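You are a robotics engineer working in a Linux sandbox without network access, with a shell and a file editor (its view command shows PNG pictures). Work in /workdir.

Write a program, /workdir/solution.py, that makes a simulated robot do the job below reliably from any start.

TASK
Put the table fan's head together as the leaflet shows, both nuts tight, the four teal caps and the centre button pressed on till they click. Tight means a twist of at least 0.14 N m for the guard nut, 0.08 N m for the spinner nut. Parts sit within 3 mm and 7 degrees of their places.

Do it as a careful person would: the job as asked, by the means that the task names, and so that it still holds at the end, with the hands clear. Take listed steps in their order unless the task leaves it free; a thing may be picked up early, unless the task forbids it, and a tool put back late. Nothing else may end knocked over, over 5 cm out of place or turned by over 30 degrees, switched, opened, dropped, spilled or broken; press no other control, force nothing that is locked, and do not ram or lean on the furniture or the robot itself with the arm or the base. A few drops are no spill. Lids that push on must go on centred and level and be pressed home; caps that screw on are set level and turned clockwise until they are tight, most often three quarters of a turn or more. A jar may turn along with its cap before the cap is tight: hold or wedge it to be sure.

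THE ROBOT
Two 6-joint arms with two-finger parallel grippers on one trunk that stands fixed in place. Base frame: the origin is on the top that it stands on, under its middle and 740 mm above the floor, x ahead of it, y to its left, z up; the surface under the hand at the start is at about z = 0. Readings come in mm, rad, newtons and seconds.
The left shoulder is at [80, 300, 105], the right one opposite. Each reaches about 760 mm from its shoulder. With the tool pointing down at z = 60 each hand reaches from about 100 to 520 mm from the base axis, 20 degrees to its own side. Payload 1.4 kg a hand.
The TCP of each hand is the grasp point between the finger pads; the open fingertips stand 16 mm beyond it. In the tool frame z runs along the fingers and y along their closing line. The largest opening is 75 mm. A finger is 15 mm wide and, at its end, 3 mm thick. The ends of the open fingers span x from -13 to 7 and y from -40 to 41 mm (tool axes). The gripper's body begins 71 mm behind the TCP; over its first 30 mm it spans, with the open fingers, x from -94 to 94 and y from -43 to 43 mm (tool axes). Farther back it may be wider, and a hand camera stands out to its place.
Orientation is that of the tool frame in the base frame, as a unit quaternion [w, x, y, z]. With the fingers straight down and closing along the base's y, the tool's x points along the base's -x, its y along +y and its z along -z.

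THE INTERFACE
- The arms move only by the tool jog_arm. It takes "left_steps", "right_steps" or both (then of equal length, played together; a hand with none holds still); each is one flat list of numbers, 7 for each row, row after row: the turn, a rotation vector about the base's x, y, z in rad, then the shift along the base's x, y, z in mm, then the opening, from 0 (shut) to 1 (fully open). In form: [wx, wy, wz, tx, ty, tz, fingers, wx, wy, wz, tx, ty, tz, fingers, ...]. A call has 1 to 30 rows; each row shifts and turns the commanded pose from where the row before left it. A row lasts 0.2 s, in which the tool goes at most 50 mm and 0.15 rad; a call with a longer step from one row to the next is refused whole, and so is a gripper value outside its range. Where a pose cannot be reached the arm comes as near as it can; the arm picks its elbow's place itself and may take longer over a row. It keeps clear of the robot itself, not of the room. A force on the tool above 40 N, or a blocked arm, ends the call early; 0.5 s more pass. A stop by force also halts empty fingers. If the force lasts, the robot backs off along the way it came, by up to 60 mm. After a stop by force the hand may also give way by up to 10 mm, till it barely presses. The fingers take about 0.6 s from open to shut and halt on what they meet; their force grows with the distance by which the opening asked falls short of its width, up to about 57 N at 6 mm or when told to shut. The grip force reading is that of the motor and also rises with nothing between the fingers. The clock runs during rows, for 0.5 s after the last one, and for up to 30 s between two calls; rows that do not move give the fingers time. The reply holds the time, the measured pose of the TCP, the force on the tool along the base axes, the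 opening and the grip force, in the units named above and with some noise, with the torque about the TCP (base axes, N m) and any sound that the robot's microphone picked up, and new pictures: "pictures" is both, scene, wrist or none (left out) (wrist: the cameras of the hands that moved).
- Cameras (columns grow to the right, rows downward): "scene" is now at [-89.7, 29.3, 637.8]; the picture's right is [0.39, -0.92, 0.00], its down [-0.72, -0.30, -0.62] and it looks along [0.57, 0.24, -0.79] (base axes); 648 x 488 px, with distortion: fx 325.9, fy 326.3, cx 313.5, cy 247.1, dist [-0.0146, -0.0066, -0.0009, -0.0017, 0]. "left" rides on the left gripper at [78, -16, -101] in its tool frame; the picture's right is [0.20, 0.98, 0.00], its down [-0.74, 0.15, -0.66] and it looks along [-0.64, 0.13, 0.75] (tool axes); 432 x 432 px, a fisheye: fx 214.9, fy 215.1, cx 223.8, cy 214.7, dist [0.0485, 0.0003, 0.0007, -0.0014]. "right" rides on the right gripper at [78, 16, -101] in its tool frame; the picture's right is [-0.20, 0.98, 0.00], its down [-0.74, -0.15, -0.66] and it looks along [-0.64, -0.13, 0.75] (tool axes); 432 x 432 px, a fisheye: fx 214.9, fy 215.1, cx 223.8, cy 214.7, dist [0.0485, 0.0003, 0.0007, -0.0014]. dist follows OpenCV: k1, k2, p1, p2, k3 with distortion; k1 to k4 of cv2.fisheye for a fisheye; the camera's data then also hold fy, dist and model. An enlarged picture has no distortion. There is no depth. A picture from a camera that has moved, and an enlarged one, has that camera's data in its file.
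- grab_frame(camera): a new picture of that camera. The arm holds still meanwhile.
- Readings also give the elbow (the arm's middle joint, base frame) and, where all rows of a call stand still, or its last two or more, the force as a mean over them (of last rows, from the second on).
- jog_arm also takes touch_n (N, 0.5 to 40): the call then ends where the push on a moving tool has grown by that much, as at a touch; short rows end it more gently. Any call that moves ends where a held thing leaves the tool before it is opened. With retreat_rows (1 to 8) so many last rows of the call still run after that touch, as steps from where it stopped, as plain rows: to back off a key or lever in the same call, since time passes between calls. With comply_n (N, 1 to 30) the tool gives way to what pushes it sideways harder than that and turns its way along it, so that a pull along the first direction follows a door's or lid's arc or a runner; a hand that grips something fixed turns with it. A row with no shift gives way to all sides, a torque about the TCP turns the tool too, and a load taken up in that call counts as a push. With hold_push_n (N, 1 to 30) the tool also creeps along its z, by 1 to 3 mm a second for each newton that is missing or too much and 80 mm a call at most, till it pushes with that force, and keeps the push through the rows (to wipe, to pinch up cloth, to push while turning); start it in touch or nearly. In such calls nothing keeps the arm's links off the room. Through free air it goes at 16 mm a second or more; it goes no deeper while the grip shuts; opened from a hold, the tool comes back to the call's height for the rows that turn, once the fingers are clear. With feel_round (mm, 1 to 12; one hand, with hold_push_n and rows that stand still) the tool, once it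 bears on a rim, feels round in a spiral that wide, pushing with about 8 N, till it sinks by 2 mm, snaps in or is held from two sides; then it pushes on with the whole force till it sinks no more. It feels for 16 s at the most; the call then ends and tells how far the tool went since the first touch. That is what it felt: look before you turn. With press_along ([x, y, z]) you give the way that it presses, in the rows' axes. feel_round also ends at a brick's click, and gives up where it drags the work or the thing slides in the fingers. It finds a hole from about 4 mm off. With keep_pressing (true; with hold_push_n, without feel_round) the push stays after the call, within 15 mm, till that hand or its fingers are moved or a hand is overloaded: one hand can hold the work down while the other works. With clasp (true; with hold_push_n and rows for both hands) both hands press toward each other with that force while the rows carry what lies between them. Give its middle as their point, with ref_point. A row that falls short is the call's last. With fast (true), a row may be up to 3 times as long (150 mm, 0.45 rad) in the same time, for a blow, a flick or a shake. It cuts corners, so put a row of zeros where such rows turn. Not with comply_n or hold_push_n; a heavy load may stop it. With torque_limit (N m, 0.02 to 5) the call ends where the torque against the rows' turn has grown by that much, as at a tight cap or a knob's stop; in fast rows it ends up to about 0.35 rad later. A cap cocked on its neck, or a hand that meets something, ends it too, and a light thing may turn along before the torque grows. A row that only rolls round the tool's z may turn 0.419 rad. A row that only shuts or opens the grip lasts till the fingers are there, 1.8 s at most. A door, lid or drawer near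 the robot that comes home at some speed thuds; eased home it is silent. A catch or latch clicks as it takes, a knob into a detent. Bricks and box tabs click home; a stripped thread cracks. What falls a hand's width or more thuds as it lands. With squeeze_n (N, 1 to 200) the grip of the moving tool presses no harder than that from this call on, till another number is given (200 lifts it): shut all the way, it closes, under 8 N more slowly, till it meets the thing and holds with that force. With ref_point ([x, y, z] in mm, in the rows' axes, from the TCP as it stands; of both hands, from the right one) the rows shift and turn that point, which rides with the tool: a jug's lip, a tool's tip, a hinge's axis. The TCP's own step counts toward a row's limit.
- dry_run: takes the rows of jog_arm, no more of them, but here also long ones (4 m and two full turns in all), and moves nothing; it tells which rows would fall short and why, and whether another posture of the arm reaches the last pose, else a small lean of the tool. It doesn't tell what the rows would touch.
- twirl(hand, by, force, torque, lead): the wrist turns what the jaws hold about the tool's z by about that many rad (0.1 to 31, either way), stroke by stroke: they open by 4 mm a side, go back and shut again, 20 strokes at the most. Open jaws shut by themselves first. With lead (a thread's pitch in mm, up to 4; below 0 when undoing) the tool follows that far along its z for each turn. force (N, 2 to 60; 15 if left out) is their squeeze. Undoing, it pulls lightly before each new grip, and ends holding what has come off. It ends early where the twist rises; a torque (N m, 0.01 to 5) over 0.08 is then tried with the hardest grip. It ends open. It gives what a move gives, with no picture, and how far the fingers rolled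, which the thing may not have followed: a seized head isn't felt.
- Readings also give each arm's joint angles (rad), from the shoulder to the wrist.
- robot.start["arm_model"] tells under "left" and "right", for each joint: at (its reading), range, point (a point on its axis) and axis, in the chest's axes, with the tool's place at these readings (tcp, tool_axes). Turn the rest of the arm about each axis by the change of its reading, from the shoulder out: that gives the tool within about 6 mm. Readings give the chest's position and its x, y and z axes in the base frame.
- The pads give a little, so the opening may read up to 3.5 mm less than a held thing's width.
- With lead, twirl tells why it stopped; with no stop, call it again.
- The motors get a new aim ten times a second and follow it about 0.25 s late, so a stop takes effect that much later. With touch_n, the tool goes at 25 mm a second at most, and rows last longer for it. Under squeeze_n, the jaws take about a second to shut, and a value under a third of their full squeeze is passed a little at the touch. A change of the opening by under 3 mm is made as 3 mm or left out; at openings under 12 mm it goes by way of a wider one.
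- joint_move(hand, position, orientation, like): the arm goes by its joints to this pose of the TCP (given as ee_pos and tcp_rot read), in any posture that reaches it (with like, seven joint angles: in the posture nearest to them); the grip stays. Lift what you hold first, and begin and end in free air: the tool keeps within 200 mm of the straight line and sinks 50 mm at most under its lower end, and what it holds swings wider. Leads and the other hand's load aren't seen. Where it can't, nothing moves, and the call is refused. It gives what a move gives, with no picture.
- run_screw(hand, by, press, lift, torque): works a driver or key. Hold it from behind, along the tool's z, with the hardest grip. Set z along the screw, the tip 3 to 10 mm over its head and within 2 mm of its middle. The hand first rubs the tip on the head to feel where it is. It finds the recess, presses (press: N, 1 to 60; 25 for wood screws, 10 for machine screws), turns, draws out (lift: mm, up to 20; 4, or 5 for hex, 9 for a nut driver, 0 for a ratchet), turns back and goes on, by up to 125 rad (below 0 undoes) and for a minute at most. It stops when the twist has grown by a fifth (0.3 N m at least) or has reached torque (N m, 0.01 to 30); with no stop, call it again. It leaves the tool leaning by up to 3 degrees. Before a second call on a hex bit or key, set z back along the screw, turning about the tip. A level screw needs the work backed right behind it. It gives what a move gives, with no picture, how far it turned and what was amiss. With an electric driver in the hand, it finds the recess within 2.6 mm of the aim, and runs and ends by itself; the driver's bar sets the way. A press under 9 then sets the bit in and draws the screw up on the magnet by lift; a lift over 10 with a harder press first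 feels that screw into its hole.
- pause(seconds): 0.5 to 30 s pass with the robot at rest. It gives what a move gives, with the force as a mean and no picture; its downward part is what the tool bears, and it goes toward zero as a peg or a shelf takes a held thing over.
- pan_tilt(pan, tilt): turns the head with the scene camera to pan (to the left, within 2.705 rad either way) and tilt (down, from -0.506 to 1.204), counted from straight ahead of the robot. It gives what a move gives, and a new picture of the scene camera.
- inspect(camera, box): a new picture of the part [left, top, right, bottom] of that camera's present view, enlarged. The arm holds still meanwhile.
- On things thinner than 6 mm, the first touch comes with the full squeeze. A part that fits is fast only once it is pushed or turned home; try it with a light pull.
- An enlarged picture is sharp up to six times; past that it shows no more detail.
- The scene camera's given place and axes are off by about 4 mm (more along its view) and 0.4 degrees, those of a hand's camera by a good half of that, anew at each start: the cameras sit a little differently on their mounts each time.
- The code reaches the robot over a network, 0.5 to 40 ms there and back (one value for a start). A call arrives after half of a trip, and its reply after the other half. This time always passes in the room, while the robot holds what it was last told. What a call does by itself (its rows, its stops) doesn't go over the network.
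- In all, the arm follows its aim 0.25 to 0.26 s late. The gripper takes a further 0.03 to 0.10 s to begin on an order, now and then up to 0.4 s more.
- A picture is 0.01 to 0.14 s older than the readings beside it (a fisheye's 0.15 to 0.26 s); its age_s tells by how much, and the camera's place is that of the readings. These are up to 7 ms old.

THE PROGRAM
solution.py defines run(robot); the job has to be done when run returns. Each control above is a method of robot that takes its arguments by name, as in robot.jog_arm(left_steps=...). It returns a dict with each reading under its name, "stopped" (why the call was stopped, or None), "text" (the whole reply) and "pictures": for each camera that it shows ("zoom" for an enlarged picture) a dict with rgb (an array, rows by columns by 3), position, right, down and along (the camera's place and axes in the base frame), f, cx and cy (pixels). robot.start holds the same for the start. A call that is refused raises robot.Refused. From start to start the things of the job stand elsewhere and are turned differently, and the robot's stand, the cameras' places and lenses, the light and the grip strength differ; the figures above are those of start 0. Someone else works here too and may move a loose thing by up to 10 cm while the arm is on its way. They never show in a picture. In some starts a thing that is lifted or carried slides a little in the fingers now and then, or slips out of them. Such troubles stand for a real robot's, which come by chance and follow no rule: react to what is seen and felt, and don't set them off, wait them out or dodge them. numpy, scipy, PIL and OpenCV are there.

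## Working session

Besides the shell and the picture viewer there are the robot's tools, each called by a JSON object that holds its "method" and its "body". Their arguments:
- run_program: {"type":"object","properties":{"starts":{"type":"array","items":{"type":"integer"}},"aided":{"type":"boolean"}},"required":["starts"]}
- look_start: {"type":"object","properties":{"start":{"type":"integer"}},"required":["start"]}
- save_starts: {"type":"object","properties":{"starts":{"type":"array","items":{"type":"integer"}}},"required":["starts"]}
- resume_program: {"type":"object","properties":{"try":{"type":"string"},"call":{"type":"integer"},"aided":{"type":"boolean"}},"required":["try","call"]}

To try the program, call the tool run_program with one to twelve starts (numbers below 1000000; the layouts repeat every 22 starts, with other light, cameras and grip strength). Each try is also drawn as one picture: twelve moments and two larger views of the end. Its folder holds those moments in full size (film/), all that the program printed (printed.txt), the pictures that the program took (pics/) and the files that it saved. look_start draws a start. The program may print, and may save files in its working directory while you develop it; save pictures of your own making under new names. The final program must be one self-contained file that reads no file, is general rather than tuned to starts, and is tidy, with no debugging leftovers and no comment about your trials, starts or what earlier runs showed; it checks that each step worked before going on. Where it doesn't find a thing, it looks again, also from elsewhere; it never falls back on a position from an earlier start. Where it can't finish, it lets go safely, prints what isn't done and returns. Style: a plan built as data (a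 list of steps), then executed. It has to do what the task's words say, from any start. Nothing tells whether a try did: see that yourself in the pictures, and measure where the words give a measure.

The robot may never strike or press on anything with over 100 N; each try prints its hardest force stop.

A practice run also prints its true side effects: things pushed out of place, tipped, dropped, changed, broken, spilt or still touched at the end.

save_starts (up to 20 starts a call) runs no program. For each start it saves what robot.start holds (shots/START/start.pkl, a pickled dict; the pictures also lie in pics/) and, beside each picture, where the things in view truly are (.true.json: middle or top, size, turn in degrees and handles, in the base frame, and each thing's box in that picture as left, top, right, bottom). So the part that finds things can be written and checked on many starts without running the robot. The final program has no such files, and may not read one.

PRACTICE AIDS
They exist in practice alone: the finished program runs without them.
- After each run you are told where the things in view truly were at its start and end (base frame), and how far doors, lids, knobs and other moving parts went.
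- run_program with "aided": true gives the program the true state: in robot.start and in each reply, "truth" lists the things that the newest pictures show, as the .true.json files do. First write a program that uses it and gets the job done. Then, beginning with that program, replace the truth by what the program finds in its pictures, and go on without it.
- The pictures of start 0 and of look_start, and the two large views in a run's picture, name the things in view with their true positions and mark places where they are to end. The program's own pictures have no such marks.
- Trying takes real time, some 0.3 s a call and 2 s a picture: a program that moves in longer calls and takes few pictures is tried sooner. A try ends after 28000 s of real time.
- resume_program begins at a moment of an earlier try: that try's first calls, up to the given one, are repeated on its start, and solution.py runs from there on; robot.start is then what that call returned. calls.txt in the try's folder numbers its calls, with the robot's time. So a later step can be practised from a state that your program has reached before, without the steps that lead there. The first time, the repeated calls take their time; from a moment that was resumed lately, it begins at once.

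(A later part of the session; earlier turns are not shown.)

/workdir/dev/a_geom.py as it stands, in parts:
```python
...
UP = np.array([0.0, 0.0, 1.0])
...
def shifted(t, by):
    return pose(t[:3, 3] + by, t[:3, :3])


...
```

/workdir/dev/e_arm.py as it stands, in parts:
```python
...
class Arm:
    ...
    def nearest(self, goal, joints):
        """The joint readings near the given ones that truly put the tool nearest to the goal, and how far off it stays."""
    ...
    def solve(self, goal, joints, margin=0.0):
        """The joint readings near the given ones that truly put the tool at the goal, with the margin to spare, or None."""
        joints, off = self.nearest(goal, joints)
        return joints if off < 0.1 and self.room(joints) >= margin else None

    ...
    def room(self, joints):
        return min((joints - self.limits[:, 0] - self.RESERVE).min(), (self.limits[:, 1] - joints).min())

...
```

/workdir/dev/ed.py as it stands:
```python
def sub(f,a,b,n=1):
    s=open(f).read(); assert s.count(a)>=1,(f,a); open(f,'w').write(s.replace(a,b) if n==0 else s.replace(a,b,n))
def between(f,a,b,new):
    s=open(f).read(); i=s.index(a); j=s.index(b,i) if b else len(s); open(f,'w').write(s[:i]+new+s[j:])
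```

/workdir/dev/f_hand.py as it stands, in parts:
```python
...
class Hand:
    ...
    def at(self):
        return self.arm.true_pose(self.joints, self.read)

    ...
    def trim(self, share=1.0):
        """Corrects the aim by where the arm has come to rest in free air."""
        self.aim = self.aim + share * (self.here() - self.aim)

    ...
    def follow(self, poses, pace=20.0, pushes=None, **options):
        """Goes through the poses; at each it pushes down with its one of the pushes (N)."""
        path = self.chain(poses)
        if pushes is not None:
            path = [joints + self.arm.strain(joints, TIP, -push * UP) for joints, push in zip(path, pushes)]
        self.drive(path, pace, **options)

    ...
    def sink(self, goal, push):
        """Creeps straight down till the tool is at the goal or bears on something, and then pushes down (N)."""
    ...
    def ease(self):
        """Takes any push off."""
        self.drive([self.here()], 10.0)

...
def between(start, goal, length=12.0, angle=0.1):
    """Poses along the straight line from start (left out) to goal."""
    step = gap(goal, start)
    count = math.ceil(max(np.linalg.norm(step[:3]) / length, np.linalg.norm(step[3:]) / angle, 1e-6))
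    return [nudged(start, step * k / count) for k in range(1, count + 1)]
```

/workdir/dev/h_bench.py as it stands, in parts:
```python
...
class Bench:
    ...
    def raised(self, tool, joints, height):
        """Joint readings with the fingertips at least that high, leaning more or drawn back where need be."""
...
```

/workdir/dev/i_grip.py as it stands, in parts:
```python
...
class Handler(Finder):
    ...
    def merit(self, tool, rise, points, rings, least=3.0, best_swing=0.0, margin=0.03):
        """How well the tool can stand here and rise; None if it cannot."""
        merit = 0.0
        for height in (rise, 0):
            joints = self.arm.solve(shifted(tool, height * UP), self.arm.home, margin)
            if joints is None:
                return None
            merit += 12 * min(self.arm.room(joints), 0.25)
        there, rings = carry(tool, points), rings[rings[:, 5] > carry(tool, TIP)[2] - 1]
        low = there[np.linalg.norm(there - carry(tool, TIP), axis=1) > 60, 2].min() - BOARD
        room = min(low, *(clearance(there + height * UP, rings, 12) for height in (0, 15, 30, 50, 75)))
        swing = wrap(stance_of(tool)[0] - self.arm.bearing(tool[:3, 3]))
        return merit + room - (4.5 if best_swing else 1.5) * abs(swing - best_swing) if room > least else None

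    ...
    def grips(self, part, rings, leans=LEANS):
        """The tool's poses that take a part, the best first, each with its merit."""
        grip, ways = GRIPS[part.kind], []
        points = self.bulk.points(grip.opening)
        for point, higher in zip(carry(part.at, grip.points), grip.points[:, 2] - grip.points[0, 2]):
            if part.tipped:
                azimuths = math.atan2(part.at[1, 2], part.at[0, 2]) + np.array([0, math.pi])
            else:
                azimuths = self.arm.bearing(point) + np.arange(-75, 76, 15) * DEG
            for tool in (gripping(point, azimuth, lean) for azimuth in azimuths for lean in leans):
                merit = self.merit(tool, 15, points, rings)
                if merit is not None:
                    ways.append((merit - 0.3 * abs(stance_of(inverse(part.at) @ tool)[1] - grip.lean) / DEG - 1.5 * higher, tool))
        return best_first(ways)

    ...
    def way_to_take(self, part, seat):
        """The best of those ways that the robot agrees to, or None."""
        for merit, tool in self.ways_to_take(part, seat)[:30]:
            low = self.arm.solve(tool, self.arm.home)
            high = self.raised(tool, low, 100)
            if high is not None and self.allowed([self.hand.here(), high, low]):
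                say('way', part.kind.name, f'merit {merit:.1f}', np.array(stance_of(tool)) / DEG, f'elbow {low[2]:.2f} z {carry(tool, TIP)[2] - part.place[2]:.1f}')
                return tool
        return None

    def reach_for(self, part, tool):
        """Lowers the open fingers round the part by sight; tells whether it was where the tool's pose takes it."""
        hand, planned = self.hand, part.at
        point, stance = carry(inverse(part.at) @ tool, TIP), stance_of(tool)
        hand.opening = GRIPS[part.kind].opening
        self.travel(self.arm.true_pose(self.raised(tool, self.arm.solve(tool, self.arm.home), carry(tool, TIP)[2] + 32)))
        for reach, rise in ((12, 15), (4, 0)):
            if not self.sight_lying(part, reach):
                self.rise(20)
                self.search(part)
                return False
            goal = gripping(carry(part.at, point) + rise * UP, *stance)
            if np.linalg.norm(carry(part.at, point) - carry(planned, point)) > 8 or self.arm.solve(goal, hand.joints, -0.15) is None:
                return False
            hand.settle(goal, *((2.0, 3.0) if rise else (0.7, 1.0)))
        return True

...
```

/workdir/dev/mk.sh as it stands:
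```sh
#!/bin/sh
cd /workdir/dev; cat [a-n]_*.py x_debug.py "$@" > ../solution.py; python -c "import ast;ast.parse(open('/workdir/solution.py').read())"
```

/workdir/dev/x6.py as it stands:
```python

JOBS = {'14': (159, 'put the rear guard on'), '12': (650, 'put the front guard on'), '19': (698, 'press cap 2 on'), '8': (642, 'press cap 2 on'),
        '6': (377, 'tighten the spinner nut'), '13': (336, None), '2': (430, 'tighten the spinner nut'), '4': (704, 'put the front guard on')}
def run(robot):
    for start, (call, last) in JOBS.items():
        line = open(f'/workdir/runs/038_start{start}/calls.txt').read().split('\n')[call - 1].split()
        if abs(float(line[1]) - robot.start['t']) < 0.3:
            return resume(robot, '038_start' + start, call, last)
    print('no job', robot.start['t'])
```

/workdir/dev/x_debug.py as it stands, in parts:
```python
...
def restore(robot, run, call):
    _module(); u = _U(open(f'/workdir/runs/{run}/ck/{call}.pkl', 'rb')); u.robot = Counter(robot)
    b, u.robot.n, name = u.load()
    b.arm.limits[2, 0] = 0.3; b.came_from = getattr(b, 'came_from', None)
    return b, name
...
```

```bash
cd /workdir/runs; d=$(ls -d 0*_start14 | tail -1); grep -v -E ' host | held ' $d/log.txt | cut -c1-150
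```

```text
[0] == put the rear guard on call 159 t142 wall92 cpu1
[0] way rear guard merit 31.2 [-12.42 55.00] elbow 0.82 z 36.7
[2]  lying rear guard 0.66 282 [788.55 90.15 10.15] [2.54 -0.05 -0.74 0.05 0.15 0.15]
[4]  lying rear guard 0.70 472 [788.67 88.92 9.66] [0.12 -1.22 -0.48 0.06 0.18 -0.32]
[4]  down t157 tip [724.86 152.86 45.50] az-12.5 lean54.9 w28.1 g0.1 F [0.10 0.30 -0.20] M [0.03 0.00 0.02]
[4]  shut t158 tip [725.14 153.27 45.08] az-12.3 lean55.0 w4.7 g52.8 F [1.34 -0.59 0.57] M [0.00 0.01 0.01]
[5] bring [-12.67 55.02] [0.35 -0.07 2.18 0.14 1.64 0.11]
[7]  miss [-1.41 1.22 1.09 0.80 1.08 0.24]
[9]  over [-7.68 1.26 40.86] yaw -0.2 t173 tip [452.11 171.01 151.18] az-13.0 lean53.8 w4.7 g52.8 F [-0.56 0.30 -1.04] M [0.01 0.04 0.01]
[11]  miss [-1.32 -0.80 11.06 -0.26 -0.21 0.19]
[13]  miss [0.55 0.54 3.60 -0.30 -0.23 0.38]
[15]  over [-1.48 1.47 6.04] yaw -0.0 t185 tip [458.20 171.60 114.89] az-13.1 lean54.6 w4.7 g52.9 F [0.72 -0.41 -0.15] M [0.01 0.06 -0.03]
[17]  miss [-1.47 1.51 3.52 0.33 0.47 -0.07]
[19]  miss [-0.34 0.61 3.18 0.07 0.36 0.12]
[21]  miss [-0.04 -0.66 3.33 -0.07 -0.25 0.13]
[23]  miss [-0.25 0.07 1.88 0.01 0.19 0.02]
[25]  over [0.14 0.04 0.19] yaw -0.1 t215 tip [459.51 170.24 107.84] az-13.2 lean55.4 w4.7 g52.7 F [0.55 -0.23 1.13] M [-0.04 0.01 0.00]
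[25]  open t217 tip [460.22 169.54 109.56] az-13.6 lean55.9 w27.7 g0.0 F [0.33 0.18 -0.25] M [0.01 0.00 -0.03]
[27]  on rear guard 0.59 [0.32 -0.17 0.28] tilt 0.2 yaw -0.2
[27] !! []
```

```bash
cd /workdir/dev; cat > /tmp/e.py <<'E'
exec(open('ed.py').read())
between('f_hand.py','    def sink(self','    def ease(','''    def sink(self, goal, push):
        """Creeps straight down till the tool is at the goal; where it bears on something before that, it pushes down (N)."""
        self.trim()
        height = self.at[2, 3] - goal[2, 3]
        for left in np.arange(height - 2.5, -6.0, -2.5):
            self.follow([shifted(goal, left * UP)], 0.7)
            if self.at[2, 3] < goal[2, 3] + 0.3:
                return
            if self.force[2] > 2.0:
                break
        self.follow([shifted(goal, (self.at[2, 3] - goal[2, 3] - 0.5) * UP)], 2.0, [push], after=2)

''')
E
python /tmp/e.py; sh mk.sh x6.py
```

```text
(no output)
```

{"method": "resume_program", "body": {"try": "038_start12", "call": 650}}

```text
start 12: the program crashed; ended at 959 s after 0 calls; force stops 0; side effects: none; picture: runs/043_start12/film.png
truly, at the start (base frame, mm): rear guard middle [775.0, 83.0, 35.0], turned 180.0 degrees; shaft spacer middle [535.0, 260.0, 24.0], turned -180.0 degrees; fan propeller middle [645.0, 258.0, 21.0], turned 86.0 degrees; front guard middle [162.0, 99.0, 32.0], turned -176.0 degrees; guard nut middle [503.0, 183.0, 17.0], turned 16.0 degrees; spinner nut middle [321.0, 97.0, 20.0], turned 57.0 degrees; guard cap middle [371.0, 211.0, 18.0], turned 66.0 degrees; guard cap middle [345.0, 150.0, 18.0], turned -128.0 degrees; guard cap middle [405.0, 101.0, 18.0], turned -74.0 degrees; guard cap middle [380.0, 138.0, 18.0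], turned 158.0 degrees; centre button middle [263.0, 300.0, 18.0], turned -84.0 degrees; fan head leaflet middle [487.0, -181.0, 133.0], turned 173.0 degrees; fan job board middle [510.0, 145.0, 21.0], turned 180.0 degrees; fan housing middle [510.0, 100.0, 69.0], turned -180.0 degrees; stabiliser job board middle [510.0, -63.0, -173.0], turned 180.0 degrees
truly, at the end (base frame, mm): rear guard middle [512.0, 99.0, 97.0], turned -180.0 degrees; shaft spacer middle [512.0, 99.0, 93.0], turned 161.0 degrees; fan propeller middle [517.0, 100.0, 108.0], turned 66.0 degrees; front guard middle [167.0, 97.0, 32.0], turned -178.0 degrees; guard nut middle [512.0, 99.0, 82.0], turned -3.0 degrees; spinner nut middle [512.0, 99.0, 127.0], turned 119.0 degrees; guard cap middle [372.0, 210.0, 18.0], turned 67.0 degrees; guard cap middle [347.0, 149.0, 18.0], turned -128.0 degrees; guard cap middle [361.0, 57.0, 18.0], turned -81.0 degrees; guard cap middle [382.0, 137.0, 18.0], turned 158.0 degrees; centre button middle [264.0, 299.0, 18.0], turned -84.0 degrees; fan head leaflet middle [487.0, -181.0, 133.0], turned 173.0 degrees; fan housing middle [512.0, 99.0, 69.0], turned 179.0 degrees; fan job board middle [512.0, 144.0, 21.0], turned -180.0 degrees; stabiliser job board middle [510.0, -63.0, -173.0], turned 180.0 degrees
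Traceback (most recent call last):
  File "solution.py", line 2064, in run
    return resume(robot, '038_start' + start, call, last)
  File "solution.py", line 2055, in resume
    print(execute(b, steps[names.index(step) if step else 0:names.index(last) + 1 if last else None]))
          ~~~~~~~^^^^^^^^^^^^^^^^^^^^^^^^^^^^^^^^^^^^^^^^^^^^^^^^^^^^^^^^^^^^^^^^^^^^^^^^^^^^^^^^^^^^
  File "solution.py", line 1977, in execute
    action(*arguments)
    ~~~~~~^^^^^^^^^^^^
  File "solution.py", line 1763, in close_cage
    self.slip_on(front, seat)
    ~~~~~~~~~~~~^^^^^^^^^^^^^
  File "solution.py", line 1756, in slip_on
    self.set_on(part, seat)
    ~~~~~~~~~~~^^^^^^^^^^^^
  File "solution.py", line 1720, in set_on
    self.move_aside(part, seat)
    ~~~~~~~~~~~~~~~^^^^^^^^^^^^
  File "solution.py", line 1618, in move_aside
    spot = self.free_spot(part, seat)
  File "solution.py", line 1588, in free_spot
    return spot_seat(upright(np.r_[self.came_from[:2, 3], BOARD], yaw_of(self.came_from)), (0,))
                                   ~~~~~~~~~~~~~~^^^^^^^
TypeError: 'NoneType' object is not subscriptable
```

{"method": "resume_program", "body": {"try": "038_start6", "call": 377}}

```text
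start 6: the program ran to its end; ended at 542 s after 30 calls; force stops 0; side effects: none; picture: runs/044_start6/film.png
truly, at the start (base frame, mm): rear guard middle [775.0, 83.0, 35.0], turned 180.0 degrees; shaft spacer middle [535.0, 260.0, 24.0], turned -180.0 degrees; fan propeller middle [749.0, 266.0, 21.0], turned 60.0 degrees; front guard middle [169.0, 121.0, 32.0], turned 90.0 degrees; guard nut middle [514.0, 201.0, 17.0], turned 144.0 degrees; spinner nut middle [365.0, 194.0, 20.0], turned 163.0 degrees; guard cap middle [308.0, 152.0, 18.0], turned 106.0 degrees; guard cap middle [357.0, 124.0, 18.0], turned 21.0 degrees; guard cap middle [297.0, 255.0, 18.0], turned -133.0 degrees; guard cap middle [340.0, 265.0, 18.0], turned 111.0 degrees; centre button middle [230.0, 237.0, 18.0], turned 171.0 degrees; fan head leaflet middle [463.0, -170.0, 133.0], turned -178.0 degrees; fan job board middle [510.0, 145.0, 21.0], turned -180.0 degrees; fan housing middle [510.0, 100.0, 69.0], turned -180.0 degrees
truly, at the end (base frame, mm): rear guard middle [510.0, 100.0, 97.0], turned -180.0 degrees; shaft spacer middle [510.0, 99.0, 93.0], turned 163.0 degrees; fan propeller middle [749.0, 266.0, 21.0], turned 60.0 degrees; front guard middle [169.0, 121.0, 32.0], turned 90.0 degrees; guard nut middle [510.0, 100.0, 82.0], turned 48.0 degrees; spinner nut middle [365.0, 194.0, 20.0], turned 163.0 degrees; guard cap middle [308.0, 152.0, 18.0], turned 106.0 degrees; guard cap middle [357.0, 124.0, 18.0], turned 21.0 degrees; guard cap middle [297.0, 255.0, 18.0], turned -133.0 degrees; guard cap middle [340.0, 265.0, 18.0], turned 111.0 degrees; centre button middle [230.0, 237.0, 18.0], turned 171.0 degrees; fan head leaflet middle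 [463.0, -170.0, 133.0], turned -178.0 degrees; fan job board middle [510.0, 145.0, 21.0], turned 180.0 degrees; fan housing middle [510.0, 100.0, 69.0], turned 179.0 degrees
[4] put the propeller on: no room on the board for the propeller
[4] put the propeller on: no room on the board for the propeller
[4] put the propeller on: no room on the board for the propeller
[4] put the propeller on: no room on the board for the propeller
[4] put the propeller on: no room on the board for the propeller
[4] put the propeller on: no room on the board for the propeller
[4] ['put the propeller on', 'start the spinner nut', 'tighten the spinner nut']
```

```bash
cd /workdir/runs; for s in 12 6; do d=$(ls -d 0*_start$s | tail -1); ls -l --time-style=full-iso $d/log.txt $d/solution.py | cut -c30-; grep -v -E ' host | held | stroke ' $d/log.txt | cut -c1-150; done
```

```text
58 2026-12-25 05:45:15.209913398 +0000 043_start12/log.txt
19 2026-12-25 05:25:33.267348787 +0000 043_start12/solution.py
[0] == put the front guard on call 650 t959 wall1181 cpu1
56 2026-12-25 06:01:54.893414259 +0000 044_start6/log.txt
19 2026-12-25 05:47:04.592308444 +0000 044_start6/solution.py
[0] == put the propeller on call 377 t498 wall844 cpu1
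[0] way propeller merit 15.6 [-2.84 57.50] elbow 0.75 z 16.0
[2]  lying propeller 0.85 249 [762.55 265.88 10.43] [5.80 0.53 -1.72 0.06 0.20 -0.20]
[4]  lying propeller 0.88 313 [765.07 267.76 10.70] [2.52 1.88 0.27 0.10 0.29 0.24]
[4] !! put the propeller on: no room on the board for the propeller
[4] == put the propeller on call 384 t505 wall854 cpu5
[4] !! put the propeller on: no room on the board for the propeller
[4] == put the propeller on call 388 t512 wall861 cpu8
[4] !! put the propeller on: no room on the board for the propeller
[4] == put the propeller on call 393 t520 wall868 cpu11
[4] !! put the propeller on: no room on the board for the propeller
[4] == put the propeller on call 398 t528 wall875 cpu14
[4] !! put the propeller on: no room on the board for the propeller
[4] == put the propeller on call 403 t536 wall881 cpu16
[4] !! put the propeller on: no room on the board for the propeller
[4] !! ['put the propeller on', 'start the spinner nut', 'tighten the spinner nut']
```

```bash
cd /workdir/dev; cat > /tmp/e.py <<'E'
exec(open('ed.py').read())
sub('i_grip.py','''            merit += 12 * min(self.arm.room(joints), 0.25)
''','''            merit += np.interp(self.arm.room(joints), (-0.25, 0.03, 0.25), (-12, 0, 3))
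''')
sub('i_grip.py','merit = self.merit(tool, 15, points, rings)','merit = self.merit(tool, 8, points, rings, margin=-0.17)')
sub('i_grip.py','''            low = self.arm.solve(tool, self.arm.home)
''','''            low = self.arm.nearest(tool, self.arm.home)[0]
''')
sub('i_grip.py','self.raised(tool, self.arm.solve(tool, self.arm.home), carry','self.raised(tool, self.arm.nearest(tool, self.arm.home)[0], carry')
sub('i_grip.py','self.arm.solve(goal, hand.joints, -0.15) is None','self.arm.nearest(goal, hand.joints)[1] > 0.1 + rise / 5')
sub('x_debug.py',"b.came_from = getattr(b, 'came_from', None)","b.came_from = getattr(b, 'came_from', b.held and b.held.at)")
E
python /tmp/e.py; sh mk.sh x6.py
```

```text
(no output)
```

{"method": "resume_program", "body": {"try": "038_start6", "call": 377}}

```text
start 6: the program ran to its end; ended at 837 s after 197 calls; force stops 0; side effects: none; picture: runs/045_start6/film.png
truly, at the start (base frame, mm): rear guard middle [775.0, 83.0, 35.0], turned 180.0 degrees; shaft spacer middle [535.0, 260.0, 24.0], turned -180.0 degrees; fan propeller middle [749.0, 266.0, 21.0], turned 60.0 degrees; front guard middle [169.0, 121.0, 32.0], turned 90.0 degrees; guard nut middle [514.0, 201.0, 17.0], turned 144.0 degrees; spinner nut middle [365.0, 194.0, 20.0], turned 163.0 degrees; guard cap middle [308.0, 152.0, 18.0], turned 106.0 degrees; guard cap middle [357.0, 124.0, 18.0], turned 21.0 degrees; guard cap middle [297.0, 255.0, 18.0], turned -133.0 degrees; guard cap middle [340.0, 265.0, 18.0], turned 111.0 degrees; centre button middle [230.0, 237.0, 18.0], turned 171.0 degrees; fan head leaflet middle [463.0, -170.0, 133.0], turned -178.0 degrees; fan job board middle [510.0, 145.0, 21.0], turned -180.0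 degrees; fan housing middle [510.0, 100.0, 69.0], turned -180.0 degrees
truly, at the end (base frame, mm): rear guard middle [510.0, 100.0, 97.0], turned -180.0 degrees; shaft spacer middle [510.0, 100.0, 93.0], turned -157.0 degrees; fan propeller middle [508.0, 104.0, 108.0], turned 171.0 degrees; front guard middle [169.0, 121.0, 32.0], turned 90.0 degrees; guard nut middle [510.0, 100.0, 82.0], turned 48.0 degrees; spinner nut middle [510.0, 100.0, 127.0], turned -157.0 degrees; guard cap middle [308.0, 152.0, 18.0], turned 106.0 degrees; guard cap middle [357.0, 124.0, 18.0], turned 21.0 degrees; guard cap middle [297.0, 255.0, 18.0], turned -133.0 degrees; guard cap middle [340.0, 265.0, 18.0], turned 111.0 degrees; centre button middle [230.0, 237.0, 18.0], turned 171.0 degrees; fan housing middle [510.0, 100.0, 69.0], turned 179.0 degrees; fan job board middle [510.0, 145.0, 21.0], turned 180.0 degrees; fan head leaflet middle [463.0, -170.0, 133.0], turned -178.0 degrees
[53] []
```

```bash
cd /workdir/runs; for s in 6; do d=$(ls -d 0*_start$s | tail -1); grep -v -E ' host | held | stroke |   >>' $d/log.txt | cut -c1-150 | head -70; done
```

```text
[0] == put the propeller on call 377 t498 wall1 cpu0
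[0] way propeller merit 18.2 [-2.84 55.00] elbow 0.58 z 13.0
[2]  lying propeller 0.84 247 [761.55 265.68 10.23] [4.80 0.33 -1.92 0.02 0.21 -0.15]
[2] way propeller merit 11.7 [-2.79 57.50] elbow 0.68 z 16.0
[4]  lying propeller 0.81 247 [761.38 266.32 9.97] [-0.16 0.64 -0.26 0.10 0.31 -0.08]
[6]  lying propeller 0.37 357 [741.47 262.50 8.41] [-19.91 -3.82 -1.57 1.20 0.16 13.86]
[7] spot propeller 0.73 [756.00 264.00 11.00]
[9]  lying propeller 0.82 376 [756.71 265.11 12.73] [0.71 1.11 1.73 -0.05 0.12 -60.06]
[9] way propeller merit 18.5 [-2.86 55.00] elbow 0.57 z 13.0
[11]  lying propeller 0.83 247 [761.46 266.76 10.18] [4.75 1.65 -2.55 0.16 0.24 -0.12]
[11] way propeller merit 11.8 [-2.71 57.50] elbow 0.68 z 16.0
[13]  lying propeller 0.82 245 [761.39 267.27 9.98] [-0.07 0.51 -0.20 0.02 0.35 -0.02]
[15]  lying propeller 0.86 311 [764.04 266.12 10.64] [2.65 -1.15 0.66 0.10 0.25 0.04]
[15]  down t538 tip [764.52 265.80 26.02] az-2.7 lean57.5 w43.8 g0.2 F [-0.30 -0.10 0.40] M [0.02 -0.02 0.00]
[15]  shut t540 tip [764.68 265.50 26.57] az-2.7 lean57.6 w28.7 g39.1 F [1.65 -0.01 0.39] M [0.06 0.11 -0.01]
[16] bring [-23.27 57.69] [0.41 0.21 1.89 0.10 1.62 0.15]
[18]  miss [-1.70 2.57 9.07 -0.33 0.03 0.00]
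[20]  miss [-0.45 -0.81 5.40 -0.13 0.05 0.00]
[22]  miss [0.13 -0.36 2.72 0.17 -0.12 -0.00]
[24]  over [-0.89 0.07 18.98] yaw 9.5 t566 tip [526.40 99.30 134.03] az-23.1 lean56.7 w28.7 g39.0 F [0.80 -0.41 -0.41] M [0.02 -0.05 0.01]
[24]  open t573 tip [527.99 98.12 115.19] az-23.2 lean58.2 w43.7 g0.0 F [0.30 -0.13 0.17] M [0.01 0.00 0.00]
[26]  on propeller 0.80 [-0.13 -0.44 0.22] tilt 0.0 yaw -80.6
[26] == start the spinner nut call 449 t574 wall175 cpu10
[26] way spinner nut merit 36.0 [-18.51 37.00] elbow 2.39 z 3.0
[28]  lying spinner nut 0.86 291 [382.91 192.56 12.42] [4.13 -0.65 1.09 -0.01 0.22 -0.30]
[30]  lying spinner nut 0.84 412 [383.76 193.13 11.74] [0.85 0.57 -0.68 -0.06 0.28 0.05]
[30]  down t585 tip [383.49 193.19 14.56] az-18.8 lean36.8 w38.7 g0.0 F [0.50 0.40 0.00] M [0.01 0.02 0.03]
[30]  shut t586 tip [383.16 192.78 13.86] az-18.8 lean36.8 w24.9 g26.4 F [0.32 -0.04 0.54] M [-0.03 0.01 0.03]
[31] bring [21.73 36.73] [0.52 0.66 0.96 1.15 2.11 0.92]
[33]  miss [-1.06 1.00 8.97 0.00 0.63 0.00]
[35]  miss [-0.44 -1.63 5.49 0.08 -0.27 -0.00]
[37]  miss [0.88 0.41 2.24 -0.15 0.00 0.00]
[39]  miss [0.77 0.43 2.61 -0.25 0.14 0.00]
[41]  over [-0.31 -0.00 6.26] yaw 23.6 t621 tip [525.34 100.75 126.50] az21.4 lean36.4 w24.9 g27.0 F [-0.20 -0.40 1.50] M [0.01 0.00 0.02]
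[41]  started t626 tip [524.53 101.51 126.17] az-71.8 lean36.0 w24.9 g27.2 F [-1.11 -0.13 2.36] M [0.00 -0.09 -0.01]
[41]  pulled t629 tip [524.11 100.20 126.77] az-72.0 lean36.1 w24.9 g26.8 F [0.38 -0.01 -0.67] M [0.03 -0.04 0.00]
[41]  open t631 tip [524.35 100.01 127.49] az-72.1 lean35.9 w38.9 g0.1 F [-1.14 0.48 -1.04] M [-0.02 -0.01 0.01]
[41] == tighten the spinner nut call 500 t632 wall344 cpu15
[43]  on spinner nut 0.78 [-0.05 0.14 5.87] tilt 0.2 yaw 1.9
[45]  on spinner nut 0.73 [-0.09 0.13 4.65] tilt 0.4 yaw -13.0
[47]  on spinner nut 0.71 [-0.13 0.22 3.56] tilt 0.2 yaw 8.5
[49]  on spinner nut 0.75 [-0.13 0.07 2.29] tilt 0.3 yaw -11.0
[51]  on spinner nut 0.74 [-0.08 0.07 0.82] tilt 0.4 yaw 10.7
[53]  on spinner nut 0.75 [1.06 -0.06 0.08] tilt 0.1 yaw -9.3
[53]   twist 4 2.4 [-0.10 -0.06 0.10] 24.6 [522.95 99.93 122.64]
[53]   twist 8 6.5 [-0.04 0.02 0.20] 24.6 [522.82 99.83 122.62]
[53]   twist 12 9.4 [-0.04 0.03 0.29] 24.8 [523.35 100.30 122.68]
[53]   twist 16 13.8 [-0.09 -0.06 0.29] 24.8 [524.25 100.52 122.50]
[53] !! []
```

```bash
cd /workdir/dev && sh mk.sh && wc -l ../solution.py && python -c "import ast;ast.parse(open('/workdir/solution.py').read())" && ls; tail -30 ../solution.py
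```

```text
2056 ../solution.py
a_geom.py
b_mesh.py
base.py
c_view.py
cal1.py
cal2.py
cal3.py
d_parts.py
dv.py
e1.py
e2.py
e3.py
e4.py
e_arm.py
ed.py
f1.py
f2.py
f3.py
f4.py
f5.py
f6.py
f7.py
f8.py
f9.py
f_hand.py
full.py
g_room.py
g_spot.py
h_bench.py
h_find.py
i_grip.py
j_fit.py
kin.py
last.sh
lay.py
mk.sh
mont.py
n_plan.py
old032
old038
reach.py
reach2.py
t1.py
t2.py
t3.py
t4.py
t5.py
t6.py
tools.py
x1.py
x2.py
x3.py
x4.py
x5.py
x6.py
x_debug.py
    def persistent_load(s, p):
        return s.robot if p[0] == 'robot' else HandBulk() if p[0] == 'bulk' else {k.name: k for k in globals().values() if isinstance(k, Kind)}[p[1]]
def begin(b, name):
    b.hand.reply = dict(t=b.hand.reply['t'], left_gripper_force=0); os.makedirs('ck', exist_ok=True)
    _module(); _P(open(f'ck/{b.robot.n}.pkl', 'wb')).dump((b, b.robot.n, name)); say('==', name, 'call', b.robot.n, f't{b.hand.reply["t"]:.0f} wall{time.time() - T0:.0f} cpu{time.process_time():.0f}')
def restore(robot, run, call):
    _module(); u = _U(open(f'/workdir/runs/{run}/ck/{call}.pkl', 'rb')); u.robot = Counter(robot)
    b, u.robot.n, name = u.load()
    b.arm.limits[2, 0] = 0.3; b.came_from = getattr(b, 'came_from', b.held and b.held.at)
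    return b, name
def state(b, tag=''):
    h = b.hand; az, ln = stance_of(h.at)
    say(f'{tag} t{h.reply["t"]:.0f} tip', carry(h.at, TIP), f'az{az / DEG:.1f} lean{ln / DEG:.1f} w{h.width} g{h.reply["left_gripper_force"]}', 'F', h.force, 'M', h.moment)
_run = run
def run(robot):
    try: _run(Counter(robot))
    except Exception: print(traceback.format_exc()[-700:])
    say('== end', f'wall{time.time() - T0:.0f} cpu{time.process_time():.0f}')
def resume(robot, name, call, last=None):
    b, step = restore(robot, name, call)
    steps = preparation(b); names = [s[0] for s in steps]
    if step in names:
        if execute(b, steps[names.index(step):]): return
        step = None
    if not b.all_of(FRONT_GUARD):
        cage = b.all_of(CAGE)[0]; cage.kind = REAR_GUARD; b.parts.append(Part(FRONT_GUARD, np.eye(4))); steps = assembly(b); b.parts.pop(); cage.kind = CAGE
    else: steps = assembly(b)
    names = [s[0] for s in steps]
    print(execute(b, steps[names.index(step) if step else 0:names.index(last) + 1 if last else None]))
    if not last: execute(b, [("withdraw", b.withdraw)])
```

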